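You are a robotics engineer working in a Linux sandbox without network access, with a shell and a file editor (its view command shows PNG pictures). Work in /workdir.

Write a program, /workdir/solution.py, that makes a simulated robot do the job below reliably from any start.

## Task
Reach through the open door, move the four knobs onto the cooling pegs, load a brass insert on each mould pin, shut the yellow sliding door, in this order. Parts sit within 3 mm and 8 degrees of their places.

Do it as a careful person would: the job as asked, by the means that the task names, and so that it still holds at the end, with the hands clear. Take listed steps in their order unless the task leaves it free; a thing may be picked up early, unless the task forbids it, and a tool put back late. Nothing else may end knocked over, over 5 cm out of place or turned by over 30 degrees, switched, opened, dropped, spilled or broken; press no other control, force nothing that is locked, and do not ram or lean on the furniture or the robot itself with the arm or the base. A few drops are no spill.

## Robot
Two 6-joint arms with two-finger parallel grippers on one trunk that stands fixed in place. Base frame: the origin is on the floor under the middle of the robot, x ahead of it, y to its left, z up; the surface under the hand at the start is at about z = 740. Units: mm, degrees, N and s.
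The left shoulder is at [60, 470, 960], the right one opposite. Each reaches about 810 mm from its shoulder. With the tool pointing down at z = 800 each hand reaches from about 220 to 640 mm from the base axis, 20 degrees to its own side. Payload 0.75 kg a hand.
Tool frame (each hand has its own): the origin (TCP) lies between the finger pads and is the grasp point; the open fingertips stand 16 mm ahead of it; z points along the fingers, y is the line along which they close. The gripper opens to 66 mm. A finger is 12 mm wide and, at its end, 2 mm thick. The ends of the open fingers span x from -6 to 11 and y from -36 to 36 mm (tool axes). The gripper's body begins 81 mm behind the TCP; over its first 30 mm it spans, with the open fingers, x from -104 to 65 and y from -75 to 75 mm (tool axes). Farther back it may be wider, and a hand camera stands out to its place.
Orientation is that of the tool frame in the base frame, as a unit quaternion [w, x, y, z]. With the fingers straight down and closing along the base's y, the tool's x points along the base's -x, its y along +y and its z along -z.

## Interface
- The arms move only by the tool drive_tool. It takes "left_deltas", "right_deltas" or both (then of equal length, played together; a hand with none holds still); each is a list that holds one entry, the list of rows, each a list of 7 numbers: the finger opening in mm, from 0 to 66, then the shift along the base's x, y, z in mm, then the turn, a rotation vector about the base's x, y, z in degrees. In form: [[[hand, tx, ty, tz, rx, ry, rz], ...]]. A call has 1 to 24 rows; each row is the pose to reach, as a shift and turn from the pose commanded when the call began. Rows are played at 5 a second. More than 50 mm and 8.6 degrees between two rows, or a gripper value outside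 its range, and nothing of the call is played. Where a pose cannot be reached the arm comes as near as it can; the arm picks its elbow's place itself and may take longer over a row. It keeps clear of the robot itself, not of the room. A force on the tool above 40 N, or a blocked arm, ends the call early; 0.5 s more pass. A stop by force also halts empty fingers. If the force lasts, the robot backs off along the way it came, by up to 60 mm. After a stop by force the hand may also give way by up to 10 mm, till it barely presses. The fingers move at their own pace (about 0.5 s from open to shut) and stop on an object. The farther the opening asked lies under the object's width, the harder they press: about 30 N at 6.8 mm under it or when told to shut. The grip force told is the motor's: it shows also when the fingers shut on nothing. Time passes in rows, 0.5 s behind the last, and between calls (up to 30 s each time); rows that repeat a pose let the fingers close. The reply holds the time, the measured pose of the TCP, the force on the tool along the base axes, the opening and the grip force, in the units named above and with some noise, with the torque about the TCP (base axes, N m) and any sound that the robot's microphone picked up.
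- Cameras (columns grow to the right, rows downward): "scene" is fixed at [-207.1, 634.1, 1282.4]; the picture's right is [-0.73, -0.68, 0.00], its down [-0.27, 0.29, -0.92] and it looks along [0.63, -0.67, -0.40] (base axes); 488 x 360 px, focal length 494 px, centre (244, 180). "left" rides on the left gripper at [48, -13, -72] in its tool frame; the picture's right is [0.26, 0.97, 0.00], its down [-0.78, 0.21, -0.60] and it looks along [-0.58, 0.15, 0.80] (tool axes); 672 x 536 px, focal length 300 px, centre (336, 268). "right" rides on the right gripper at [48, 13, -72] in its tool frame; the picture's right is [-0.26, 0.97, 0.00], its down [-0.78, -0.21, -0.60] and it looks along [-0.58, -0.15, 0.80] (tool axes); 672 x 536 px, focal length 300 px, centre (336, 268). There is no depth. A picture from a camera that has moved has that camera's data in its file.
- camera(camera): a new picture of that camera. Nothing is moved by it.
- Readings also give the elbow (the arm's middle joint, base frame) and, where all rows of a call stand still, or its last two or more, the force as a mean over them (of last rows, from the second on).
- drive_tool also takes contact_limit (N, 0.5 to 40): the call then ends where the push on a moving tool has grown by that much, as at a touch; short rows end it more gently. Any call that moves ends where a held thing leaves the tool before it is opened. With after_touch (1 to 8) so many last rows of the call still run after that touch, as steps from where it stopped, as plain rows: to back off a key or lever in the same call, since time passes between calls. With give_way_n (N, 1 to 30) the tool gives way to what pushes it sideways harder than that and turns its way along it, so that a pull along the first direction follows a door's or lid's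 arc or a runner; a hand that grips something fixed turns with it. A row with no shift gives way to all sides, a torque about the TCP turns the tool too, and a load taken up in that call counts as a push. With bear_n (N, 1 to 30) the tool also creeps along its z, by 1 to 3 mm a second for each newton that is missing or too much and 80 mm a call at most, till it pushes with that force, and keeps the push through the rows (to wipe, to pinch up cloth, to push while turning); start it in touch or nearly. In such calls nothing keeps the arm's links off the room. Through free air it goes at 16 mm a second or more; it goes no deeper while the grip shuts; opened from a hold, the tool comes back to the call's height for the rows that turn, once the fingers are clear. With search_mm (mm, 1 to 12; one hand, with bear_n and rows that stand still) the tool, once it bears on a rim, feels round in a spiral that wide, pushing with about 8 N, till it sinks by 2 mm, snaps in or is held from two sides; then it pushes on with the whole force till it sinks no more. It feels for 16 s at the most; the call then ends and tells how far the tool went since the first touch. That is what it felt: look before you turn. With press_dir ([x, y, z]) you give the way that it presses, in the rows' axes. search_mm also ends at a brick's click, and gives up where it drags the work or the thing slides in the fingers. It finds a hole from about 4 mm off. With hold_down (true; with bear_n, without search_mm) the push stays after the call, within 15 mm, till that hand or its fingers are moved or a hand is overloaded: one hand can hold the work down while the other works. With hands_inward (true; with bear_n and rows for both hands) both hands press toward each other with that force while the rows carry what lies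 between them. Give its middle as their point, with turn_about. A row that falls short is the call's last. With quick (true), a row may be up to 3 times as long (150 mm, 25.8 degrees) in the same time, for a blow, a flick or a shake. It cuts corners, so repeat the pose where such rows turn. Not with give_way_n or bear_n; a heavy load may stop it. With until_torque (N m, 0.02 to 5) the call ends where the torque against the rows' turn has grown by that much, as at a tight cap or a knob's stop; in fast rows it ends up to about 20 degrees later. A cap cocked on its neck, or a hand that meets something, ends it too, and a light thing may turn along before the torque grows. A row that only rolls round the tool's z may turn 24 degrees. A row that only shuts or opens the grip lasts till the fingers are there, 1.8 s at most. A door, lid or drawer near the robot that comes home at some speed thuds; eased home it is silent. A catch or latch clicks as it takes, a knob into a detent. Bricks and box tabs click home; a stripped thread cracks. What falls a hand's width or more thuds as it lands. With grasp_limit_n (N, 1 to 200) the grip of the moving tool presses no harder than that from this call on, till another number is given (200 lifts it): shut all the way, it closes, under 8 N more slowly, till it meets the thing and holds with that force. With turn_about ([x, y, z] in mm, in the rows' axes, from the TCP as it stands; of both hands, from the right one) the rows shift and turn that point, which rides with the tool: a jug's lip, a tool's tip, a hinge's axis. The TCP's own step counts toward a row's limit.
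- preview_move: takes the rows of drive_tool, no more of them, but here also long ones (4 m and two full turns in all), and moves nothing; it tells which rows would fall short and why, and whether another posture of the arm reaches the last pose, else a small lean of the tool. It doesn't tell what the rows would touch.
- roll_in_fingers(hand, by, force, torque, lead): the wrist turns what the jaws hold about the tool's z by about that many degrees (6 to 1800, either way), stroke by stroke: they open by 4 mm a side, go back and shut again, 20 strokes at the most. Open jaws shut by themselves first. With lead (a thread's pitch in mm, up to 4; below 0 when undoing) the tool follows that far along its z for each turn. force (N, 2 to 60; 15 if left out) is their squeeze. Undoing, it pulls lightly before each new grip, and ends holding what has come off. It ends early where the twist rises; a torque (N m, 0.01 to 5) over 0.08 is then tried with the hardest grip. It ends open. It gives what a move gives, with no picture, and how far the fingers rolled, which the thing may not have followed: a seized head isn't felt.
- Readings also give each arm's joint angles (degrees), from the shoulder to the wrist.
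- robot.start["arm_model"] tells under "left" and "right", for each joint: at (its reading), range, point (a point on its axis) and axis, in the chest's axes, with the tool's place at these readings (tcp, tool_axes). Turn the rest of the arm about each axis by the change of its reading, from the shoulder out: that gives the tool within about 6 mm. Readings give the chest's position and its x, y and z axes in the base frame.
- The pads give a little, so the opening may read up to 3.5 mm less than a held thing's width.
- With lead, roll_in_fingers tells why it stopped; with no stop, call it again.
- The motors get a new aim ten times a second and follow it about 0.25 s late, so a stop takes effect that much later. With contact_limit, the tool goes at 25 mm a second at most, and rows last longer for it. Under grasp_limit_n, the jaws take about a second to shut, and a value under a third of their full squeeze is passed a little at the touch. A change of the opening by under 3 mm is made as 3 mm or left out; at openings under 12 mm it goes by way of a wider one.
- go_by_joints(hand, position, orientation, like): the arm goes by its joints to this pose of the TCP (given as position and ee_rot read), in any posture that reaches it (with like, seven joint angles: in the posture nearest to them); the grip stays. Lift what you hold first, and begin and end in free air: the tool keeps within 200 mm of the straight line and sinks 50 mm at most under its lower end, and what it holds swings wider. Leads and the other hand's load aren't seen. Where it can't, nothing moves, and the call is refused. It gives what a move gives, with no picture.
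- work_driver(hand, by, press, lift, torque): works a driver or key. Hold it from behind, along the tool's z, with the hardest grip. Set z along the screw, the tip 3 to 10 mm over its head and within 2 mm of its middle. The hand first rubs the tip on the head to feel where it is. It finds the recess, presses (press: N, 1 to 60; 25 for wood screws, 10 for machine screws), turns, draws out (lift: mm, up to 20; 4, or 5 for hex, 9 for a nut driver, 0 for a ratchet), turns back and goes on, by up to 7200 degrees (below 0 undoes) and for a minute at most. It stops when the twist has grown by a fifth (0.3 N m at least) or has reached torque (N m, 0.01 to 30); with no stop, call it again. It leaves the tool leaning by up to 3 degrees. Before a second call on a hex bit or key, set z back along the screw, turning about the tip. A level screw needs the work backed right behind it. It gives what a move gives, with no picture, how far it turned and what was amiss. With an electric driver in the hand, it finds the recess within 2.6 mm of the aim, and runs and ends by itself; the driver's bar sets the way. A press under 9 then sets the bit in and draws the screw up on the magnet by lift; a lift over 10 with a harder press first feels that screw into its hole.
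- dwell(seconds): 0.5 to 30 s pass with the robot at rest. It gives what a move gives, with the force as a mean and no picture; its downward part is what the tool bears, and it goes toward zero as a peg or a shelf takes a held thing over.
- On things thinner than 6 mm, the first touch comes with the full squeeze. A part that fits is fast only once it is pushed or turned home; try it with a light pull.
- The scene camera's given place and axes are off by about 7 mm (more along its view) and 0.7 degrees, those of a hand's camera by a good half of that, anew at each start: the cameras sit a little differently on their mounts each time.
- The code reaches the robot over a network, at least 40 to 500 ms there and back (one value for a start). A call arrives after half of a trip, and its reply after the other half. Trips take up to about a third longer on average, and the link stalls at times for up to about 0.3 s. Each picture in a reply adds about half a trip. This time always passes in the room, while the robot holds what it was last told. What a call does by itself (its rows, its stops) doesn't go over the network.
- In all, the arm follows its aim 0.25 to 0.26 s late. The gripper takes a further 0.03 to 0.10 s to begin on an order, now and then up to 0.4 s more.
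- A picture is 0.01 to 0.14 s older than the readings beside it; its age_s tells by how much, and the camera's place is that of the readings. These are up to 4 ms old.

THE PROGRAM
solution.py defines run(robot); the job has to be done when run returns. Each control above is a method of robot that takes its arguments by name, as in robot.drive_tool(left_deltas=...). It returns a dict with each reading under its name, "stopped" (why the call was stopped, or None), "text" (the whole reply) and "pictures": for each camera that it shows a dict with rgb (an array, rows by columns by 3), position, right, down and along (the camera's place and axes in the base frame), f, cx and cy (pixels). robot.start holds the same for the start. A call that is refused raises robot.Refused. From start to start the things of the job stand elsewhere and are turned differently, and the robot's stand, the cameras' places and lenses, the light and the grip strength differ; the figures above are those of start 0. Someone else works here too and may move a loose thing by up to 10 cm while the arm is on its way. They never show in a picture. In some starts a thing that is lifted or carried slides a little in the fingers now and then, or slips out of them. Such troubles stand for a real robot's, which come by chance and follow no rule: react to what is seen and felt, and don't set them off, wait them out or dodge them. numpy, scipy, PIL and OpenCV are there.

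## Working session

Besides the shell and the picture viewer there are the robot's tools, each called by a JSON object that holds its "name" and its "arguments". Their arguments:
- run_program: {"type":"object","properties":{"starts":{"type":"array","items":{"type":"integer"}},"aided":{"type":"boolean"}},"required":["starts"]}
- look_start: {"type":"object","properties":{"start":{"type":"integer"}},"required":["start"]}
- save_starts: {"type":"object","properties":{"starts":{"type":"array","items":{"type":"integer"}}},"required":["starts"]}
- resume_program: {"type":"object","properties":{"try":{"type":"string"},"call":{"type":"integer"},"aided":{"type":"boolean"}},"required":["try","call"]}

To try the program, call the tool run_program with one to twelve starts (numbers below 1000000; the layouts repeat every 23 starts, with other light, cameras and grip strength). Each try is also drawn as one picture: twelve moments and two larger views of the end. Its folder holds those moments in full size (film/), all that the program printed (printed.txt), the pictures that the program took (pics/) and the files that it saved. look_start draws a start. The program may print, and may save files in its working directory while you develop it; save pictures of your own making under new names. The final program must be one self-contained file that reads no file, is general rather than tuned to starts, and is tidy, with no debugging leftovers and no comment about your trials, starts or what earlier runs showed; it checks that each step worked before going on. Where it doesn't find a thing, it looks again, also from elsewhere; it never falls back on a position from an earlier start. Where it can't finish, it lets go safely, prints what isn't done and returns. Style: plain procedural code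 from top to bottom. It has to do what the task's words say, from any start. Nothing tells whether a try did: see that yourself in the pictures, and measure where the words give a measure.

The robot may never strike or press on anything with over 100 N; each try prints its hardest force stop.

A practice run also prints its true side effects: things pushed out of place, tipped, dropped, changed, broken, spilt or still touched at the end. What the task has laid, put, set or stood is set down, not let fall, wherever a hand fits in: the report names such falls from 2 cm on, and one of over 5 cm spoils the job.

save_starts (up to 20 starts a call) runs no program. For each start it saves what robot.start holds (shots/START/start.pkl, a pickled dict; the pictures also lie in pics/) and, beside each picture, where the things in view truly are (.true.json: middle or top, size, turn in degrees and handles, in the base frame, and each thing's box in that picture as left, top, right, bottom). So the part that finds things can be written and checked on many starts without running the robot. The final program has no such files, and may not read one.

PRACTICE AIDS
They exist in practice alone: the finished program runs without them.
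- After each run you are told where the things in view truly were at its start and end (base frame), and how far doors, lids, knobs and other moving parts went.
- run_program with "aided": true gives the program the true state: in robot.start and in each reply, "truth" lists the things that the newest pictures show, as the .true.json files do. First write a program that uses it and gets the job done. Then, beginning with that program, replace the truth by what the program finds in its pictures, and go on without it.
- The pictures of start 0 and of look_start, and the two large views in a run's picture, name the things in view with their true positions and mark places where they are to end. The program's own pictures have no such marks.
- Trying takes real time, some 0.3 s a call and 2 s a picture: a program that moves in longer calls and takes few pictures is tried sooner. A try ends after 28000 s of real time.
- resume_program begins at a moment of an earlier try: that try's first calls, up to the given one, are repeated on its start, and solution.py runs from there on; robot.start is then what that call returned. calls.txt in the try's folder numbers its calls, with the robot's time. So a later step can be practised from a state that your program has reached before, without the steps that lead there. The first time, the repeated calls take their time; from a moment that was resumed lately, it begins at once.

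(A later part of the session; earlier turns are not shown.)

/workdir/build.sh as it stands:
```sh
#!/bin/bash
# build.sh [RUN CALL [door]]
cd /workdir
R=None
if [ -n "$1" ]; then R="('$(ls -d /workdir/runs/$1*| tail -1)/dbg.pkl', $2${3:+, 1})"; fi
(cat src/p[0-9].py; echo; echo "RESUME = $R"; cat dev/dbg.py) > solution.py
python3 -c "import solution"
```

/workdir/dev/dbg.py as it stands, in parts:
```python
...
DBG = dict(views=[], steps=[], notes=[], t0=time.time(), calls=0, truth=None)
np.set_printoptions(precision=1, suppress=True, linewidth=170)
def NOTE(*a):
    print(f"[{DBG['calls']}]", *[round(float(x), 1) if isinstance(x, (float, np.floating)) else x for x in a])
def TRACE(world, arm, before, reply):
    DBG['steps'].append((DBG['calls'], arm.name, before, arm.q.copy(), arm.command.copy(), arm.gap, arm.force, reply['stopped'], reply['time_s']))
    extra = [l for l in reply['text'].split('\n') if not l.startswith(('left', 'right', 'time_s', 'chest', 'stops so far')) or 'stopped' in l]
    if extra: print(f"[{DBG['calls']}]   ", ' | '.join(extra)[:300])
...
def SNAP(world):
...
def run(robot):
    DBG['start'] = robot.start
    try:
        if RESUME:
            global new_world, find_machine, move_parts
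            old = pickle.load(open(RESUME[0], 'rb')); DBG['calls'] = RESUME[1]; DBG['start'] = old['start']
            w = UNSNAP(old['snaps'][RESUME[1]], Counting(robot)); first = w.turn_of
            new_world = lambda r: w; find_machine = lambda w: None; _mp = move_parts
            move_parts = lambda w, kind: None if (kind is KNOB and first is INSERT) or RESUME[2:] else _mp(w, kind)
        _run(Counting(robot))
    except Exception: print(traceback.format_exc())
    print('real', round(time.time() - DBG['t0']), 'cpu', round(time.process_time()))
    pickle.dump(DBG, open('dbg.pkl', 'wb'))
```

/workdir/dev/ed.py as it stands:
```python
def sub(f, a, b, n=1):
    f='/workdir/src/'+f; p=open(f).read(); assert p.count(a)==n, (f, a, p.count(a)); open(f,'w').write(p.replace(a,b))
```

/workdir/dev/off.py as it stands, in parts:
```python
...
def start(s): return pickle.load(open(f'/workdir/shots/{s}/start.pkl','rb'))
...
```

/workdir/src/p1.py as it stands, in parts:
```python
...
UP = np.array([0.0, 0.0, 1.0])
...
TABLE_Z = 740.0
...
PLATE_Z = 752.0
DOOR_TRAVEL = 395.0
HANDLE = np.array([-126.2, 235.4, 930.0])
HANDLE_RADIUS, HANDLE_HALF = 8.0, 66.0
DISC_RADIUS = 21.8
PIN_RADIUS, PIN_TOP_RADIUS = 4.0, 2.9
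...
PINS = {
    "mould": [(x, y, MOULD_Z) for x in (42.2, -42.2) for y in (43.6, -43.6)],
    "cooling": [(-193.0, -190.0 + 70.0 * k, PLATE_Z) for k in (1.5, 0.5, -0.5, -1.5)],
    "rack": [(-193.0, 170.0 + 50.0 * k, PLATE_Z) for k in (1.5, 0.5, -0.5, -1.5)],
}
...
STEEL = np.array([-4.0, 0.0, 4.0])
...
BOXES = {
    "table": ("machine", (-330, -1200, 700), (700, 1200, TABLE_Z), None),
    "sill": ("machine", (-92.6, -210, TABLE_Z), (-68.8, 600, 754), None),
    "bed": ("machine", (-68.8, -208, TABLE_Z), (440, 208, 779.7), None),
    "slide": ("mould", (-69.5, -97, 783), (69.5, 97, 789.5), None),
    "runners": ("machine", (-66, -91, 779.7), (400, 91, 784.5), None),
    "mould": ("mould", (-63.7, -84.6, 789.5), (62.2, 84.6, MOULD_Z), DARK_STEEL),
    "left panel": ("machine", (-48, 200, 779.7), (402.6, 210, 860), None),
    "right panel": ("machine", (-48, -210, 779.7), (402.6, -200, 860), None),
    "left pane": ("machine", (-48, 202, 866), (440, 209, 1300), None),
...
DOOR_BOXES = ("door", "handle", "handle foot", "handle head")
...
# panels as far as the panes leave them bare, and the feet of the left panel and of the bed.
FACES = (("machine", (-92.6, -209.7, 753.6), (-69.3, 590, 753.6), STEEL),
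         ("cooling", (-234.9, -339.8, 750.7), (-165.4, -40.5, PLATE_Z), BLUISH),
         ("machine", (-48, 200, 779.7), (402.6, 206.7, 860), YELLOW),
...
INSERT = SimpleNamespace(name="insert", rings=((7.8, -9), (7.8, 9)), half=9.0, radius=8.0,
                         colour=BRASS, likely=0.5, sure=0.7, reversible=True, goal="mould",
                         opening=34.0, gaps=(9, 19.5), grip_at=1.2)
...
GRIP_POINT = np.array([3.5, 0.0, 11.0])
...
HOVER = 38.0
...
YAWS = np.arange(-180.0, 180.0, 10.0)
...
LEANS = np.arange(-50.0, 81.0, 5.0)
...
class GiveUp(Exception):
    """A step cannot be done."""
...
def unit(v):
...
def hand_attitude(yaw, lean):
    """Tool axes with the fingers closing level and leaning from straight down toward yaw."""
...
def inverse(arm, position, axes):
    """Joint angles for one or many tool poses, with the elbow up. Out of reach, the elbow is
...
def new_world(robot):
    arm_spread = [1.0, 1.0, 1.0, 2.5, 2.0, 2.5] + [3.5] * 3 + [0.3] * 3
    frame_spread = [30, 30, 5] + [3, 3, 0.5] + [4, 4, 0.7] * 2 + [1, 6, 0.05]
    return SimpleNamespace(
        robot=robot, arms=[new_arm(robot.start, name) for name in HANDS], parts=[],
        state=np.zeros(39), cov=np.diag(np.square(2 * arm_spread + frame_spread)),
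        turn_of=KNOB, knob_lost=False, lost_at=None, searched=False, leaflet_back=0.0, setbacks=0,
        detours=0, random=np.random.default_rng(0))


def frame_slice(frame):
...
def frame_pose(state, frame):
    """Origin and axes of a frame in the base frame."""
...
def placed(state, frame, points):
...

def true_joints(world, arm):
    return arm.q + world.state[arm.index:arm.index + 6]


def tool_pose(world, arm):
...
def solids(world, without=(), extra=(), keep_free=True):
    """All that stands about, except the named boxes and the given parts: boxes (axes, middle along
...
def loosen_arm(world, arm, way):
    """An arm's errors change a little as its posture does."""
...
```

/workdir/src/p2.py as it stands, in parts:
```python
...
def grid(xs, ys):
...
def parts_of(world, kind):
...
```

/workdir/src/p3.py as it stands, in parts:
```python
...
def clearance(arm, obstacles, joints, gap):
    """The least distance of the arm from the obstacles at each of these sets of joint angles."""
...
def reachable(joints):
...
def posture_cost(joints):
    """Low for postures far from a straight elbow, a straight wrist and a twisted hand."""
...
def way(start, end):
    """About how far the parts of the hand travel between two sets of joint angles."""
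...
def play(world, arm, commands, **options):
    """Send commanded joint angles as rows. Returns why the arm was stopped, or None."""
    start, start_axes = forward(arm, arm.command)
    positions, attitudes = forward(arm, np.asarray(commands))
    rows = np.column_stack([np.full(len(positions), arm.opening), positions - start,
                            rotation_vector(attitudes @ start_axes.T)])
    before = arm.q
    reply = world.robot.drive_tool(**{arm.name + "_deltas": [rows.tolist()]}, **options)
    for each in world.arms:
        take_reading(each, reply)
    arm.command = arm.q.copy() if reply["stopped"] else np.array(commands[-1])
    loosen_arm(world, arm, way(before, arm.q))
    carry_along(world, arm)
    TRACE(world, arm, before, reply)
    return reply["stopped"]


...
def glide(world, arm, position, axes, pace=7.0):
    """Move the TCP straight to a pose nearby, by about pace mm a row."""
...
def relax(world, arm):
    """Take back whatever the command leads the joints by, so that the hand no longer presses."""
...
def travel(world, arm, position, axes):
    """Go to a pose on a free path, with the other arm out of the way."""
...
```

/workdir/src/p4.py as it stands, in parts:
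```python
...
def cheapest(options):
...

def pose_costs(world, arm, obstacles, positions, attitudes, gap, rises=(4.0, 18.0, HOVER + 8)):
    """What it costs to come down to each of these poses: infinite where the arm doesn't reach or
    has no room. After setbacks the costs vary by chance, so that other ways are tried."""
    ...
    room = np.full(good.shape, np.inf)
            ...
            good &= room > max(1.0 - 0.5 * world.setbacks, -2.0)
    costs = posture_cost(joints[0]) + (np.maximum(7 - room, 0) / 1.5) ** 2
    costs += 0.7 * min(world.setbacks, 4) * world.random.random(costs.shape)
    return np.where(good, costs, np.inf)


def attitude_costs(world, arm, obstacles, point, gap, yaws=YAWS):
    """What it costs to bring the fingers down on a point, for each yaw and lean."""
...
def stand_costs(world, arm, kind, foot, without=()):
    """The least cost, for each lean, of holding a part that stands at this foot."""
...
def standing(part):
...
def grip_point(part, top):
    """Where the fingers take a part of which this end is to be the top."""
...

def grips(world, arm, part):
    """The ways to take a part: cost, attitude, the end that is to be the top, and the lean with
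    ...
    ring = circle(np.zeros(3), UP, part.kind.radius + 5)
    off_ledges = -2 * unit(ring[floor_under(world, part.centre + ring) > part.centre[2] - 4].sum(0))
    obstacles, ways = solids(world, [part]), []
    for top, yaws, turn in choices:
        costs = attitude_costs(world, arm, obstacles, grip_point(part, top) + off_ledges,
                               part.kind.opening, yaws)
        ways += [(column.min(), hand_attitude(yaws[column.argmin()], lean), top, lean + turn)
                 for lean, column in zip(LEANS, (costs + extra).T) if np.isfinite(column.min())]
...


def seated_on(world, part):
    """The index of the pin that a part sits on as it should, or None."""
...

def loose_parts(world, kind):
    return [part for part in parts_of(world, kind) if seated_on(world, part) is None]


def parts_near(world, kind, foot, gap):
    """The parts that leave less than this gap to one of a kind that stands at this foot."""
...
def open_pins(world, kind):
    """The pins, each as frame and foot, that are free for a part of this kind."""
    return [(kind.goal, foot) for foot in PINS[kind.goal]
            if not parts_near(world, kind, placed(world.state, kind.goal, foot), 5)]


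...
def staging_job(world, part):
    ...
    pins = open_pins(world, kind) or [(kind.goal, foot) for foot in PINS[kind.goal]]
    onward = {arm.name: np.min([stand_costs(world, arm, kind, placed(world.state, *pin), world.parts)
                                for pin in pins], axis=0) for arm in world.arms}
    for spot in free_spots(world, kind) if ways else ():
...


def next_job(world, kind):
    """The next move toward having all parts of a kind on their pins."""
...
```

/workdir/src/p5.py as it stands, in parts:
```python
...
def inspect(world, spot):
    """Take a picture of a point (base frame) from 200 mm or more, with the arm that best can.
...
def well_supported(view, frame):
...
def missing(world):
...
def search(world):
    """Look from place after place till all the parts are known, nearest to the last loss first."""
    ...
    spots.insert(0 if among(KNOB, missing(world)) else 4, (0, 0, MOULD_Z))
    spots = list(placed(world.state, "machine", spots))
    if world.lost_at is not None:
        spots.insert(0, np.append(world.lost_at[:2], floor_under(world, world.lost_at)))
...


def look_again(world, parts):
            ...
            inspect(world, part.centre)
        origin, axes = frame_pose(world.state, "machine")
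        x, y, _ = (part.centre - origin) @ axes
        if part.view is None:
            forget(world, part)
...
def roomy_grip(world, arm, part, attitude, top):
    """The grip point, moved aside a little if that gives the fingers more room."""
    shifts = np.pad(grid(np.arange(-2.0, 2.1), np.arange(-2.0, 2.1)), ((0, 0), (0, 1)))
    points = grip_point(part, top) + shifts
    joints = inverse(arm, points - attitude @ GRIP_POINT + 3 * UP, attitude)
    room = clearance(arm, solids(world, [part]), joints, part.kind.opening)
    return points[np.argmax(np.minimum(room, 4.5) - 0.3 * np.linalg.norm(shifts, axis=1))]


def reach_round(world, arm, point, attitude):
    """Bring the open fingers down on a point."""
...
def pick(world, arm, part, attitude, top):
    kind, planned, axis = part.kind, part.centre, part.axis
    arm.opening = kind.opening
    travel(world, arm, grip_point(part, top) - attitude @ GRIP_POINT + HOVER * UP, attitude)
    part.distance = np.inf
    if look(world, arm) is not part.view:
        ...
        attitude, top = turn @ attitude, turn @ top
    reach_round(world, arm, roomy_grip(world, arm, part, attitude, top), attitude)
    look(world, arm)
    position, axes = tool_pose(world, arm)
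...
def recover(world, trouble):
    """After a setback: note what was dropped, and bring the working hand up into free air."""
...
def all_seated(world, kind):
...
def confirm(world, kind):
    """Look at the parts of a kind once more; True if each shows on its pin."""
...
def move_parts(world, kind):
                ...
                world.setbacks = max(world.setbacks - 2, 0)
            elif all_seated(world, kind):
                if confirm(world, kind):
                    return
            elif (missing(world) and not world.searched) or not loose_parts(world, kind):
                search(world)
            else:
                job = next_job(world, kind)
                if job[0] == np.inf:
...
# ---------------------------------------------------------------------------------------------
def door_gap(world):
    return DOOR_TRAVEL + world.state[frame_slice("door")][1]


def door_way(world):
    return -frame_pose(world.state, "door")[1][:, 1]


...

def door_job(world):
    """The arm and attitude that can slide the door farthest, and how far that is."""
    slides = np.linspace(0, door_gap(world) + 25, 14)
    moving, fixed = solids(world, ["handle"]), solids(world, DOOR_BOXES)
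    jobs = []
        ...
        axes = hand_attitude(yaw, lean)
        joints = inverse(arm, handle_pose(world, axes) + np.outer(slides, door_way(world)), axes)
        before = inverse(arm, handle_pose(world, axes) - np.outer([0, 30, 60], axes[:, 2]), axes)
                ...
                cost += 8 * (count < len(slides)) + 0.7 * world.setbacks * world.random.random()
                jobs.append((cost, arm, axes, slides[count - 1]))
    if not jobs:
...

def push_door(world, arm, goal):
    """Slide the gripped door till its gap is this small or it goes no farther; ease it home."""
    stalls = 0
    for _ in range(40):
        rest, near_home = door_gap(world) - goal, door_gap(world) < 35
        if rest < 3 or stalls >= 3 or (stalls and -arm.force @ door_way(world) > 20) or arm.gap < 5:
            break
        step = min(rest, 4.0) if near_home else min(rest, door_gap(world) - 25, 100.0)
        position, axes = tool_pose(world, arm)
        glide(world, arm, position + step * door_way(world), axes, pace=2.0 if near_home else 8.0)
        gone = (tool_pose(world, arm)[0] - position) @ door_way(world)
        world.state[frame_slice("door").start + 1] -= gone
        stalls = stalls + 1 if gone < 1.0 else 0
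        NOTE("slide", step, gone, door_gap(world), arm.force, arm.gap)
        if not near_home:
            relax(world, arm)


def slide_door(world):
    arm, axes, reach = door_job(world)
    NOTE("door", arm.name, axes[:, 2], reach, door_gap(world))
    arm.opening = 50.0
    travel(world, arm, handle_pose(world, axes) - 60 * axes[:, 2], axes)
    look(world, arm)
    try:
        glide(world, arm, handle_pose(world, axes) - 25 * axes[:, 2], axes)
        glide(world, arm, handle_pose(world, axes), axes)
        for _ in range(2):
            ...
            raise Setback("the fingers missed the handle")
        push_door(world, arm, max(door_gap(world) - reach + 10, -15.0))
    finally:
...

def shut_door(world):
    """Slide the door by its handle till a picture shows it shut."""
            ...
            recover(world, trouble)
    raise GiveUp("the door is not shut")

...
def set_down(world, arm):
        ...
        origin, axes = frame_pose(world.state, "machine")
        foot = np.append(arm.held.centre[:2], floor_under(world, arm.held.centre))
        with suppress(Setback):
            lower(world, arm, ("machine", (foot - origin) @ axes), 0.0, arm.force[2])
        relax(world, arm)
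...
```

```bash
cd /workdir/dev; python3 - <<'E'
from ed import sub
sub('p1.py','''(-48, 200, 779.7), (402.6, 210, 860), None)''','''(-48, 200, 775), (402.6, 210, 860), None)''')
sub('p1.py','''(-48, -210, 779.7), (402.6, -200, 860), None)''','''(-48, -210, 775), (402.6, -200, 860), None)''')
sub('p1.py','''FACES = (("machine", (-92.6, -209.7, 753.6), (-69.3, 590, 753.6), STEEL),
''','''FACES = (("machine", (-92.6, -200, 753.6), (-60, 200, 753.6), STEEL),
         ("machine", (-92.6, 215, 753.6), (-69, 590, 753.6), STEEL),
''')
E
cat > t45.py <<'E'
from lv import *
w=new_world(SimpleNamespace(start=start(5)))
for org,p in (((525,-110),(-57,223.4)),((475,-60),(-32,246.4)),((475,-60),(-50,222.4)),((475,-60),(-59,267.4)),((475,-10),(-3,223.4)),((475,-10),(-40,220.4))):
  for gap in (60,45,30):
    w.state[24:26]=org; w.state[37]=gap-395
    part=SimpleNamespace(kind=INSERT,centre=placed(w.state,'machine',(*p,749)),axis=UP,doubt=0); w.parts=[part]
    out=[]
    for up,op in ((1.2,34),(1.2,26),(6,26),(8,26),(8,23)):
        arm=w.arms[0]; att=hand_attitude(YAWS[:,None],np.arange(-50,51,2.5)); pos=part.centre+up*UP-att@GRIP_POINT
        J=np.array([inverse(arm,pos+r*UP,att) for r in (0,18,46)]); good=reachable(J).all(0)
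        room=np.full(good.shape,-99.); room[good]=np.min([clearance(arm,solids(w,[part]),j[good],op) for j in J],0)
        a,b=np.unravel_index(room.argmax(),room.shape); out.append(f'{room.max():5.1f} y{YAWS[a]:4.0f} l{b*2.5-50:5.1f} n{(room>1).sum():3d}')
    print(p,gap,' | '.join(out))
E
python3 t45.py
```

```text
(-57, 223.4) 60  -4.7 y-130 l 50.0 n  0 |  -3.1 y-130 l 42.5 n  0 |  -1.2 y-130 l 45.0 n  0 |  -1.1 y-130 l 50.0 n  0 |  -0.1 y-130 l 45.0 n  0
(-57, 223.4) 45  -4.7 y-130 l 50.0 n  0 |  -3.1 y-130 l 42.5 n  0 |  -1.2 y-130 l 45.0 n  0 |  -1.1 y  60 l-42.5 n  0 |  -0.1 y-130 l 45.0 n  0
(-57, 223.4) 30  -4.7 y-130 l 50.0 n  0 |  -3.1 y-130 l 42.5 n  0 |  -1.2 y-130 l 45.0 n  0 |  -0.9 y  60 l-37.5 n  0 |  -0.1 y-130 l 45.0 n  0
(-32, 246.4) 60   3.8 y  40 l-45.0 n 83 |   3.8 y  40 l-45.0 n 97 |   8.6 y  40 l-45.0 n105 |  10.6 y  40 l-45.0 n105 |  10.6 y  40 l-45.0 n116
(-32, 246.4) 45   3.8 y  40 l-45.0 n105 |   3.8 y  40 l-45.0 n118 |   8.6 y  40 l-45.0 n130 |  10.6 y  40 l-45.0 n130 |  10.6 y  40 l-45.0 n137
(-32, 246.4) 30   3.8 y  40 l-45.0 n143 |   3.8 y  40 l-45.0 n145 |   8.6 y  40 l-45.0 n162 |  10.6 y  40 l-45.0 n163 |  10.6 y  40 l-45.0 n163
(-50, 222.4) 60  -2.3 y-120 l 47.5 n  0 |  -0.2 y-120 l 45.0 n  0 |  -0.2 y-120 l 45.0 n  0 |  -0.2 y-120 l 45.0 n  0 |   0.5 y-120 l 45.0 n  0
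(-50, 222.4) 45  -0.9 y  70 l-47.5 n  0 |   1.5 y-110 l 50.0 n  2 |   1.5 y-110 l 50.0 n  2 |   1.5 y-110 l 50.0 n  2 |   2.0 y-110 l 50.0 n  5
(-50, 222.4) 30  -0.5 y-110 l 45.0 n  0 |   1.6 y-110 l 45.0 n  4 |   2.3 y  80 l-37.5 n 11 |   2.8 y-100 l 45.0 n 13 |   3.7 y-100 l 45.0 n 18
(-59, 267.4) 60  -2.3 y-160 l 40.0 n  0 |  -0.9 y-160 l 40.0 n  0 |   0.7 y  20 l-45.0 n  0 |   1.6 y-160 l 47.5 n  6 |   2.0 y-160 l 50.0 n  9
(-59, 267.4) 45  -2.2 y-160 l 37.5 n  0 |  -0.8 y-160 l 37.5 n  0 |   0.7 y  20 l-45.0 n  0 |   1.6 y-160 l 47.5 n  7 |   2.0 y-160 l 50.0 n 10
(-59, 267.4) 30  -1.2 y   0 l 35.0 n  0 |  -0.8 y-160 l 37.5 n  0 |   0.7 y  20 l-45.0 n  0 |   1.6 y-160 l 47.5 n  9 |   2.0 y-160 l 50.0 n 22
(-3, 223.4) 60   3.8 y  90 l-45.0 n 22 |   3.8 y  90 l-45.0 n 26 |   7.0 y -90 l 45.0 n 30 |   7.0 y -90 l 45.0 n 30 |   7.0 y -90 l 45.0 n 33
(-3, 223.4) 45   3.8 y  90 l-45.0 n 32 |   3.8 y  90 l-45.0 n 36 |   7.0 y -90 l 45.0 n 40 |   7.0 y -90 l 45.0 n 40 |   7.0 y -90 l 45.0 n 43
(-3, 223.4) 30   3.8 y  90 l-45.0 n 36 |   3.8 y  90 l-45.0 n 44 |   7.0 y -90 l 45.0 n 48 |   7.0 y -90 l 45.0 n 49 |   7.0 y -90 l 45.0 n 53
(-40, 220.4) 60  -1.7 y-110 l 42.5 n  0 |  -0.1 y-100 l 50.0 n  0 |  -0.1 y-100 l 50.0 n  0 |  -0.1 y-100 l 50.0 n  0 |   1.4 y-100 l 50.0 n  1
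(-40, 220.4) 45   0.8 y-100 l 50.0 n  0 |   1.6 y-100 l 50.0 n  2 |   1.6 y-100 l 50.0 n  2 |   1.6 y-100 l 50.0 n  2 |   1.9 y-100 l 47.5 n  2
(-40, 220.4) 30   2.0 y  90 l-40.0 n  7 |   3.0 y  90 l-40.0 n 10 |   4.0 y -90 l 47.5 n 11 |   4.0 y -90 l 47.5 n 11 |   4.0 y -90 l 45.0 n 11
```

```bash
cd /workdir; for r in 017_start2 017_start12 017_start14 017_start20 017_start22 015_start0; do echo == $r; grep -v "head pan, tilt: \[[0-9., -]*\]$" runs/$r/printed.txt | grep -B2 -A8 click | cut -c1-130 | tail -12; done; tail -32 runs/019_start5/calls.txt | cut -c1-200 | head -12
```

```text
== 017_start2
[347] slide 4.0 5.3 6.5 [-3.2  9.6  4.2] 15.8
[348] slide 4.0 3.8 2.8 [-2.9  7.8  3.8] 15.8
[349]    heard: click
[349] slide 4.0 2.5 0.3 [-7.3 17.4  6.7] 15.8
[350] slide 4.0 0.3 -0.0 [-10.3  24.9   8.2] 15.8
[358] view 72 right 67/68 0/0 21/22 0/0 81/81 K4 I4
[358] door seen {'machine': (67, 68), 'mould': (0, 0), 'cooling': (21, 22), 'rack': (0, 0), 'door': (81, 81)} -0.8
Done.
real 302 cpu 42
== 017_start12
[333] slide 4.0 3.7 9.0 [-3.4  9.8  5.8] 15.8
[334] slide 4.0 5.1 4.0 [-1.5  7.8  5.3] 15.8
[335]    heard: click
[335] slide 4.0 3.0 1.0 [-3.7 11.1  5.9] 15.8
[336] slide 4.0 0.5 0.5 [-9.6 22.8  8.3] 15.8
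[345] view 70 right 69/70 0/0 24/24 0/0 88/88 K4 I4
[345] door seen {'machine': (69, 70), 'mould': (0, 0), 'cooling': (24, 24), 'rack': (0, 0), 'door': (88, 88)} -0.7
Done.
real 284 cpu 40
== 017_start14
[346] slide 4.0 4.5 9.2 [-3.8  8.8  7.2] 15.7
[347] slide 4.0 4.3 5.0 [-1.6  5.9  6. ] 15.7
[348]    heard: click
[348] slide 4.0 3.5 1.5 [-3.6  8.1  6.3] 15.7
[349] slide 4.0 0.5 1.0 [-9.9 20.7 10.1] 15.7
[357] view 71 right 66/71 0/0 23/23 0/0 91/91 K4 I4
[357] door seen {'machine': (66, 71), 'mould': (0, 0), 'cooling': (23, 23), 'rack': (0, 0), 'door': (91, 91)} -1.1
Done.
real 292 cpu 40
== 017_start20
[434] slide 4.0 3.9 14.3 [ 14.3   8.8 -14.3] 15.7
[435] slide 4.0 4.9 9.5 [ 14.5   8.2 -14.7] 15.7
[436]    heard: click
[436] slide 4.0 6.4 3.1 [ 12.7   6.3 -12.7] 15.7
[437] slide 4.0 0.8 2.3 [ 15.5   8.7 -15.1] 15.7
[438] slide 4.0 0.2 2.1 [ 23.   14.5 -19.6] 15.7
[439] slide 4.0 0.2 1.9 [ 24.2  16.  -18.4] 15.7
[444] view 93 right 66/70 0/0 20/22 0/0 95/95 K4 I4
[444] door seen {'machine': (66, 70), 'mould': (0, 0), 'cooling': (20, 22), 'rack': (0, 0), 'door': (95, 95)} -1.0
Done.
real 376 cpu 49
== 017_start22
[322] slide 4.0 3.5 7.9 [-3.7  9.   5.1] 15.8
[323] slide 4.0 5.3 2.7 [-2.2  7.4  4. ] 15.8
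[324]    head pan, tilt: [8.0, 39.1] | heard: click
[324] slide 4.0 1.9 0.8 [-5.1 12.8  6. ] 15.8
[325] slide 4.0 0.4 0.4 [-9.2 20.   8.5] 15.8
[334] view 68 right 69/83 0/0 14/14 0/0 100/110 K4 I4
[334] door seen {'machine': (69, 83), 'mould': (0, 0), 'cooling': (14, 14), 'rack': (0, 0), 'door': (100, 110)} -2.5
Done.
real 279 cpu 39
== 015_start0
[497] slide 5.0 4.7 9.7 [-3.9 10.3  4.9] 15.9
[498] slide 5.0 4.9 4.8 [-1.8  9.   5.5] 15.9
[499]    heard: click
[499] slide 5.0 4.4 0.4 [-4.7  8.6  7.4] 15.9
[500] slide 5.0 0.3 0.1 [-13.8  33.   10.8] 15.9
[501]    stopped in row 4 (left hand): the force on the tool passed its limit at 40 N (the readings are from after the stop); the 
Setback: the left arm was stopped: stopped in row 4 (left hand): the force on the tool passed its limit at 40 N (the readings are 
[506] door right [ 0.6  0.1 -0.8] 25.1 0.1
[512] view 109 right 46/47 0/0 0/0 0/0 85/88 K4 I4
[517] handle gap 15.9
[518] slide 5.0 1.5 -2.3 [ 5.4  9.7 -0.6] 15.9
71 174.4 s drive_tool
72 175.8 s drive_tool
73 177.2 s drive_tool
74 178.6 s drive_tool
75 181.4 s drive_tool
76 182.8 s drive_tool
77 184.3 s drive_tool
78 186.6 s drive_tool
79 189.0 s drive_tool
80 189.1 s camera
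81 191.6 s drive_tool
82 193.4 s drive_tool
```

```bash
cd /workdir/dev; python3 - <<'E'
from ed import sub
sub('p1.py','''DOOR_TRAVEL = 395.0
''','''DOOR_TRAVEL = 395.0
# The door's gap when it is open, when it is slid aside to get behind it, and what is aimed at to shut it.
DOOR_WIDE, DOOR_AJAR, DOOR_HOME = 390.0, 30.0, -15.0
''')
sub('p1.py','''        detours=0, random=np.random.default_rng(0))''','''        detours=0, door_goal=DOOR_WIDE, clicked=False, random=np.random.default_rng(0))''')
sub('p1.py','''def true_joints(world, arm):''','''def in_machine(world, points):
    """Points of the base frame in the machine's."""
    origin, axes = frame_pose(world.state, "machine")
    return (points - origin) @ axes


def door_gap(world):
    return DOOR_TRAVEL + world.state[frame_slice("door")][1]


def true_joints(world, arm):''')
sub('p3.py','''    loosen_arm(world, arm, way(before, arm.q))
''','''    world.clicked |= "click" in reply["text"]
    loosen_arm(world, arm, way(before, arm.q))
''')
sub('p4.py','''    costs = posture_cost(joints[0]) + (np.maximum(7 - room, 0) / 1.5) ** 2
''','''    costs = posture_cost(joints[0]) + room_cost(room)
''')
sub('p4.py','''def pose_costs(''','''def room_cost(room):
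    return (np.maximum(7 - room, 0) / 1.5) ** 2


def pose_costs(''')
sub('p4.py','''def grips(world, arm, part):''','''def finger_sets(part):
    """How the fingers can go round a part: extra cost, opening, extra height and how far they can
    be off its middle. In a tight place they open less and take it nearer its top."""
    kind = part.kind
    return [(0.0, kind.opening, 0.0, 2.0),
            *((6.0 + rise, 2 * kind.radius + 9, rise, 1.2) for rise in (4.0, 9.0) if standing(part))]


def grips(world, arm, part):''')
sub('p4.py','''    off_ledges = -2 * unit(''','''    off_ledges = -unit(''')
sub('p4.py','''        costs = attitude_costs(world, arm, obstacles, grip_point(part, top) + off_ledges,
                               part.kind.opening, yaws)
''','''        costs = np.full((len(yaws), len(LEANS)), np.inf)
        for cost, opening, rise, slack in finger_sets(part):
            if cost < costs.min():
                point = grip_point(part, top) + slack * off_ledges + rise * UP
                costs = np.minimum(costs, cost + attitude_costs(world, arm, obstacles, point, opening, yaws))
''')
sub('p4.py','''def loose_parts(world, kind):
    return [part for part in parts_of(world, kind) if seated_on(world, part) is None]
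''','''def door_aside(world):
    return door_gap(world) < DOOR_TRAVEL / 2


def behind_door(world, part):
    """Whether a part lies beside the machine where the open door bars the way to it."""
    x, y, _ = in_machine(world, part.centre)
    return x > BOXES["sill"][1][0] - 4 and y > BOXES["bed"][2][1]


def loose_parts(world, kind):
    """The parts that are off their pins and are to be moved while the door stands as it does."""
    return [part for part in parts_of(world, kind)
            if seated_on(world, part) is None and behind_door(world, part) == door_aside(world)]
''')
sub('p4.py','''    return [(kind.goal, foot) for foot in PINS[kind.goal]
            if not parts_near(''','''    return [(kind.goal, foot) for foot in PINS[kind.goal] if not (kind is INSERT and door_aside(world))
            and not parts_near(''')
sub('p4.py','''    onward = {arm.name: np.min([stand_costs(world, arm, kind, placed(world.state, *pin), world.parts)
''','''    gone = [*world.parts, *DOOR_BOXES * door_aside(world)]
    onward = {arm.name: np.min([stand_costs(world, arm, kind, placed(world.state, *pin), gone)
''')
sub('p4.py','''    return door_gap(world) < DOOR_TRAVEL / 2''','''    return bool(door_gap(world) < DOOR_TRAVEL / 2)''')
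sub('p5.py','''    spots = list(placed(world.state, "machine", spots))
    if world.lost_at is not None:''','''    if door_aside(world):
        spots = [(x, y, TABLE_Z) for x, y in ((-35, 260), (-10, 400), (80, 280), (-140, 250), (-140, 50))]
    spots = list(placed(world.state, "machine", spots))
    if world.lost_at is not None:''')
sub('p5.py','''        origin, axes = frame_pose(world.state, "machine")
        x, y, _ = (part.centre - origin) @ axes
''','''        x, y, _ = in_machine(world, part.centre)
''')
sub('p5.py','''    """The grip point, moved aside a little if that gives the fingers more room."""
    shifts = np.pad(grid(np.arange(-2.0, 2.1), np.arange(-2.0, 2.1)), ((0, 0), (0, 1)))
    points = grip_point(part, top) + shifts
    joints = inverse(arm, points - attitude @ GRIP_POINT + 3 * UP, attitude)
    room = clearance(arm, solids(world, [part]), joints, part.kind.opening)
    return points[np.argmax(np.minimum(room, 4.5) - 0.3 * np.linalg.norm(shifts, axis=1))]
''','''    """The opening and the grip point, moved a little if that gives the fingers more room."""
    shifts = np.pad(grid(np.linspace(-1, 1, 5), np.linspace(-1, 1, 5)), ((0, 0), (0, 1)))
    choices = []
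    for cost, opening, rise, slack in finger_sets(part):
        points = grip_point(part, top) + slack * shifts + rise * UP
        joints = inverse(arm, points - attitude @ GRIP_POINT + 3 * UP, attitude)
        room = clearance(arm, solids(world, [part]), joints, opening)
        costs = cost + room_cost(np.minimum(room, 4.5)) + 1.6 * np.linalg.norm(shifts, axis=1)
        choices.append((costs.min(), opening, points[costs.argmin()]))
    return cheapest(choices)[1:]
''')
sub('p5.py','''    arm.opening = kind.opening
    travel(world, arm, grip_point(part, top) - attitude @ GRIP_POINT + HOVER * UP, attitude)
''','''    arm.opening, point = roomy_grip(world, arm, part, attitude, top)
    travel(world, arm, point - attitude @ GRIP_POINT + HOVER * UP, attitude)
''')
sub('p5.py','''    reach_round(world, arm, roomy_grip(world, arm, part, attitude, top), attitude)
''','''    arm.opening, point = roomy_grip(world, arm, part, attitude, top)
    NOTE("grip", arm.opening, point - part.centre)
    reach_round(world, arm, point, attitude)
''')
sub('p5.py','''            elif all_seated(world, kind):
                if confirm(world, kind):
                    return
            elif (missing(world) and not world.searched) or not loose_parts(world, kind):
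                search(world)
            else:
''','''            elif abs(door_gap(world) - world.door_goal) > 10:
                move_door(world, world.door_goal)
            elif all_seated(world, kind) and not door_aside(world):
                if confirm(world, kind):
                    return
            elif missing(world) and not world.searched:
                search(world)
            elif not loose_parts(world, kind):
                world.door_goal = DOOR_WIDE if door_aside(world) else DOOR_AJAR
                world.searched, world.lost_at = False, None
            else:
''')
sub('p5.py','''def door_gap(world):
    return DOOR_TRAVEL + world.state[frame_slice("door")][1]


def door_way(world):
    return -frame_pose(world.state, "door")[1][:, 1]
''','''def door_way(world, goal):
    """The direction in which the door slides to come to this gap."""
    return np.sign(goal - door_gap(world)) * frame_pose(world.state, "door")[1][:, 1]
''')
sub('p5.py','''def door_job(world):
    """The arm and attitude that can slide the door farthest, and how far that is."""
    slides = np.linspace(0, door_gap(world) + 25, 14)
''','''def door_job(world, goal):
    """The arm and attitude that can slide the door farthest toward a gap, and how far that is."""
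    slides = np.linspace(0, abs(goal - door_gap(world)) + 10, 14)
''')
sub('p5.py','''np.outer(slides, door_way(world)), axes)''','''np.outer(slides, door_way(world, goal)), axes)''')
sub('p5.py','''slides[count - 1]))''','''slides[count - 1] - 10))''')
p=open('/workdir/src/p5.py').read()
a=p.index('def push_door'); b=p.index('    arm.opening = 50.0\n')
p=p[:a]+'''def push_door(world, arm, goal):
    """Slide the gripped door to this gap or till it goes no farther; ease it home till it clicks."""
    along, sense = door_way(world, goal), np.sign(goal - door_gap(world))
    stalls, world.clicked = 0, False
    for _ in range(40):
        rest, latched = sense * (goal - door_gap(world)), world.clicked
        if rest < 3 or stalls >= 3 or (stalls and -arm.force @ along > 20) or arm.gap < 5:
            break
        to_home = door_gap(world) if sense < 0 else np.inf
        easing = to_home < 35
        step = min(rest, 4.0 - 2 * latched) if easing else min(rest, to_home - 25, 100.0)
        position, axes = tool_pose(world, arm)
        glide(world, arm, position + step * along, axes, pace=2.0 if easing else 8.0)
        gone = (tool_pose(world, arm)[0] - position) @ along
        world.state[frame_slice("door").start + 1] += sense * gone
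        stalls = stalls + 1 if gone < 1.0 else 0
        NOTE("slide", step, gone, door_gap(world), arm.force, arm.gap)
        if easing and latched:
            break
        if not easing:
            relax(world, arm)


def slide_door(world, goal):
    arm, axes, reach = door_job(world, goal)
    NOTE("door", arm.name, axes[:, 2], reach, door_gap(world))
'''+p[b:]
p=p.replace('''        push_door(world, arm, max(door_gap(world) - reach + 10, -15.0))''','''        push_door(world, arm, np.clip(goal, door_gap(world) - reach, door_gap(world) + reach))''')
a=p.index('def shut_door'); b=p.index('    raise GiveUp("the door is not shut")')
p=p[:a]+'''def move_door(world, goal):
    """Slide the door by its handle toward a gap. True if a picture then shows where it stands."""
    slide_door(world, goal)
    view = inspect(world, placed(world.state, "door", (-120.0, 195.6, 760.0)))
    NOTE("door seen", view and view.support, door_gap(world))
    return view is not None and well_supported(view, "door")


def shut_door(world):
    world.setbacks = 0
    for _ in range(8):
        SNAP(world)
        try:
            if move_door(world, DOOR_HOME) and door_gap(world) < 3:
                return
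        except Setback as trouble:
            recover(world, trouble)
'''+p[b:]
p=p.replace('''        origin, axes = frame_pose(world.state, "machine")
        foot = np.append(''','''        foot = np.append(''').replace('''("machine", (foot - origin) @ axes)''','''("machine", in_machine(world, foot))''')
open('/workdir/src/p5.py','w').write(p)
E
python3 - <<'E'
p=open('/workdir/dev/dbg.py').read()
p=p.replace("'chest', 'stops so far')","'chest', 'stops so far', 'head pan')")
p=p.replace("""def NOTE(*a):
    print(""","""import builtins
OUT = []
def print(*a):
    OUT.append(' '.join(str(x) for x in a))
    if not OUT[-1].startswith('[') or 'stopped' in OUT[-1]: builtins.print((f"[{DBG['calls']}] " * (OUT[-1][0] != '[') + OUT[-1])[:1500 if 'Trace' in OUT[-1] else 130])
def NOTE(*a):
    print(""")
p=p.replace("""    pickle.dump(DBG""","""    open('log.txt', 'w').write('\\n'.join(OUT) + '\\n')
    pickle.dump(DBG""")
open('/workdir/dev/dbg.py','w').write(p)
E
cat > t46.py <<'E'
from lv import *
for org,p in (((525,-110),(-57,223.4)),((475,-60),(-32,246.4)),((475,-60),(-50,222.4)),((475,-60),(-59,267.4)),((475,-10),(-3,223.4)),((475,-10),(-40,220.4))):
  for gap in (38,30):
    w=new_world(SimpleNamespace(start=start(5))); w.turn_of=INSERT
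    w.state[24:26]=org; w.state[37]=gap-395
    part=SimpleNamespace(kind=INSERT,centre=placed(w.state,'machine',(*p,749)),axis=UP,doubt=0); w.parts=[part]
    t=time.time()
    for w.setbacks in range(6):
        job=next_job(w,INSERT)
        if job[0]<np.inf: break
    if job[0]==np.inf: print(p,gap,'NO JOB'); continue
    c,arm,part,att,top,tg=job; op,pt=roomy_grip(w,arm,part,att,top)
    room=clearance(arm,solids(w,[part]),inverse(arm,pt-att@GRIP_POINT+np.outer([0,18,38],UP),att),op)
    print(p,gap,'sb',w.setbacks,'cost %.1f'%c,arm.name,att[:,2],att[2,0].round(2),tg,op,pt-part.centre,room,inverse(arm,pt-att@GRIP_POINT,att).round(),'%.1fs'%(time.time()-t))
E
python3 t46.py
```

```text
(-57, 223.4) 38 sb 0 cost 38.5 left [-0.4 -0.6 -0.7] -0.71 ('machine', (-205, 10.0, 740.0)) 25.0 [ 1.2  0.  10.2] [0.7 1.  1. ] [  25.   57.   67.   49.   70. -117.] 2.6s
(-57, 223.4) 30 sb 0 cost 34.9 left [-0.2 -0.7 -0.7] -0.71 ('machine', (-205, 10.0, 740.0)) 25.0 [ 0.   0.  10.2] [-1.2  0.7  0.7] [  26.   52.   77.   54.   60. -116.] 2.5s
(-32, 246.4) 38 sb 0 cost 4.6 left [-0.3 -0.5 -0.8] -0.57 ('machine', (-205, 10.0, 740.0)) 34.0 [0.  0.  1.2] [2.8 6.8 6.8] [  22.   46.   87.   41.   60. -123.] 2.0s
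(-32, 246.4) 30 sb 0 cost 4.6 left [-0.3 -0.5 -0.8] -0.57 ('machine', (-205, 10.0, 740.0)) 34.0 [0.  0.  1.2] [2.8 6.8 6.8] [  22.   46.   87.   41.   60. -123.] 2.3s
(-50, 222.4) 38 sb 0 cost 29.5 left [-0.2 -0.7 -0.7] -0.71 ('machine', (-205, 10.0, 740.0)) 34.0 [2.  1.  1.2] [0.5 2.3 1.2] [  22.   45.   94.   58.   56. -129.] 2.3s
(-50, 222.4) 30 sb 0 cost 22.7 left [-0.1 -0.7 -0.7] -0.71 ('machine', (-205, 10.0, 740.0)) 25.0 [1.2 0.6 5.2] [3.4 4.5 4.4] [  23.   41.  101.   66.   49. -129.] 2.6s
(-59, 267.4) 38 sb 0 cost 23.2 left [-0.6 -0.3 -0.8] -0.64 ('machine', (-170, 10.0, 740.0)) 25.0 [ 0.6  0.  10.2] [ 1.1 14.8 15. ] [  23.   51.   76.   31.   82. -140.] 2.4s
(-59, 267.4) 30 sb 0 cost 22.1 left [-0.5 -0.3 -0.8] -0.57 ('machine', (-205, 10.0, 740.0)) 25.0 [ 0.   0.  10.2] [ 0.8 10.  10. ] [  24.   48.   79.   28.   77. -139.] 2.7s
(-3, 223.4) 38 sb 0 cost 7.7 left [ 0.  -0.7 -0.7] -0.71 ('machine', (-205, 10.0, 740.0)) 34.0 [0.  0.  1.2] [2.7 9.  7. ] [  15.   42.  101.   68.   48. -128.] 1.9s
(-3, 223.4) 30 sb 0 cost 7.7 left [ 0.  -0.7 -0.7] -0.71 ('machine', (-205, 10.0, 740.0)) 34.0 [0.  0.  1.2] [2.7 9.  7. ] [  15.   42.  101.   68.   48. -128.] 2.2s
(-40, 220.4) 38 sb 0 cost 16.1 left [-0.1 -0.7 -0.7] -0.71 ('machine', (-205, 10.0, 740.0)) 34.0 [2.  2.  1.2] [2.7 3.8 3. ] [  16.   41.  103.   63.   52. -133.] 2.0s
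(-40, 220.4) 30 sb 0 cost 12.9 left [ 0.  -0.7 -0.7] -0.71 ('machine', (-205, 10.0, 740.0)) 34.0 [1.  2.  1.2] [2.7 4.1 4.1] [  16.   39.  109.   73.   45. -134.] 2.2s
```

```bash
cd /workdir; ./build.sh
```

```text
(no output)
```

{"name": "run_program", "arguments": {"starts": [5,10], "aided": true}}

```text
start 5: the program ran to its end; ended at 828 s after 460 calls; force stops 3, the hardest at 40 N; side effects: none; picture: runs/020_start5/film.png
truly, at the start (base frame, mm): fluted knob middle [483.0, -66.0, 849.0], turned -90.0 degrees; brass insert middle [310.0, 208.0, 749.0], turned -126.0 degrees; fluted knob middle [483.0, -153.0, 849.0], turned -90.0 degrees; brass insert middle [325.0, -71.0, 749.0], turned 147.0 degrees; fluted knob middle [549.0, -85.0, 849.0], turned -101.0 degrees; brass insert middle [363.0, -13.0, 747.0], turned -90.0 degrees; fluted knob middle [567.0, -153.0, 849.0], turned -90.0 degrees; yellow sliding door middle [444.0, 273.0, 1003.0], slid to 395.0 (shut 0.0, open 395.0)
truly, at the end (base frame, mm): fluted knob middle [332.0, -265.0, 766.0], turned 128.0 degrees; fluted knob middle [332.0, -194.0, 766.0], turned -51.0 degrees; brass insert middle [567.0, -154.0, 844.0], turned 96.0 degrees; fluted knob middle [332.0, -405.0, 766.0], turned -174.0 degrees; fluted knob middle [333.0, -335.0, 766.0], turned 170.0 degrees; brass insert middle [468.0, 113.0, 749.0], turned 25.0 degrees; yellow sliding door middle [444.0, -30.0, 1003.0], slid to 91.7 (shut 0.0, open 395.0); leaflet middle [577.0, -575.0, 873.0], turned -89.0 degrees
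truly, parts that move: yellow sliding door slides from 0 (shut) to 395 (open) mm: 395 at the start, 91.7 to 395 on the way, 91.7 at the end
[47] Setback: not all inserts were found.
[105]    the right tool went since the first touch: [-2.5, 1.3, -11.0] | stopped in row 3 (right hand): it sank and bears again, o
[277]    the right tool went since the first touch: [0.3, -3.3, -13.8] | stopped in row 3 (right hand): it sank and bears again, o
[327]    stopped in row 3 (left hand): the force on the tool passed its limit at 40 N (the readings are from after the stop); the 
[327] Setback: the left arm was stopped: stopped in row 3 (left hand): the force on the tool passed its limit at 40 N (the reading
[342] Setback: the fingers do not get round the part.
[351] Setback: the fingers do not get round the part.
[360]    stopped in row 2 (left hand): the force on the tool passed its limit at 40 N (the readings are from after the stop); the 
[360] Setback: the left arm was stopped: stopped in row 2 (left hand): the force on the tool passed its limit at 40 N (the reading
[372] Setback: the fingers do not get round the part.
[380] Setback: the fingers do not get round the part.
[392]    stopped in row 3 (left hand): the arm was blocked (hand on something outside); the commanded pose is now the measured one
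[392] Setback: the left arm was stopped: stopped in row 3 (left hand): the arm was blocked (hand on something outside); the comman
[401] Setback: the fingers do not get round the part.
[406] Setback: the fingers do not get round the part.
[410] Setback: the picture does not match the machine.
[420]    stopped in row 4 (left hand): the arm was blocked (hand on something outside); the commanded pose is now the measured one
[420] Setback: the left arm was stopped: stopped in row 4 (left hand): the arm was blocked (hand on something outside); the comman
[428] Setback: the fingers do not get round the part.
[436] Setback: the fingers do not get round the part.
[445] Setback: the fingers do not get round the part.
[446]    stopped in row 1 (left hand): the arm was blocked (hand on something outside); the commanded pose is now the measured one
[453] Setback: the fingers do not get round the part.
[455] Giving up: not all inserts are on their pins.
[456]    stopped in row 5 (left hand): the force on the tool passed its limit at 40 N (the readings are from after the stop); the 
[456] Setback: the left arm was stopped: stopped in row 5 (left hand): the force on the tool passed its limit at 40 N (the reading
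[460] Not done: the inserts are not all on the mould pins; the door is not shut.
[460] real 340 cpu 76

start 10: the program ran to its end; ended at 997 s after 508 calls; force stops 0; side effects: none; picture: runs/020_start10/film.png
truly, at the start (base frame, mm): fluted knob middle [433.0, -17.0, 849.0], turned -90.0 degrees; fluted knob middle [433.0, -104.0, 849.0], turned -90.0 degrees; fluted knob middle [517.0, -17.0, 849.0], turned -90.0 degrees; brass insert middle [341.0, -119.0, 749.0], turned -131.0 degrees; fluted knob middle [495.0, -78.0, 849.0], turned -97.0 degrees; brass insert middle [281.0, -63.0, 749.0], turned -117.0 degrees; yellow sliding door middle [394.0, 323.0, 1003.0], slid to 395.0 (shut 0.0, open 395.0)
truly, at the end (base frame, mm): fluted knob middle [282.0, -285.0, 766.0], turned 150.0 degrees; brass insert middle [517.0, -103.0, 844.0], turned 35.0 degrees; fluted knob middle [282.0, -215.0, 766.0], turned -59.0 degrees; brass insert middle [517.0, -16.0, 844.0], turned -169.0 degrees; fluted knob middle [282.0, -355.0, 766.0], turned 169.0 degrees; brass insert middle [433.0, -104.0, 844.0], turned -118.0 degrees; fluted knob middle [282.0, -145.0, 766.0], turned -178.0 degrees; brass insert middle [433.0, -16.0, 844.0], turned -85.0 degrees; yellow sliding door middle [394.0, -72.0, 1003.0], slid to -0.0 (shut 0.0, open 395.0); leaflet middle [541.0, -524.0, 873.0], turned -76.0 degrees
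truly, parts that move: yellow sliding door slides from 0 (shut) to 395 (open) mm: 395 at the start, 0 to 395 on the way, -0 at the end
[43] Setback: not all inserts were found.
[508] Done.
[508] real 360 cpu 56
```

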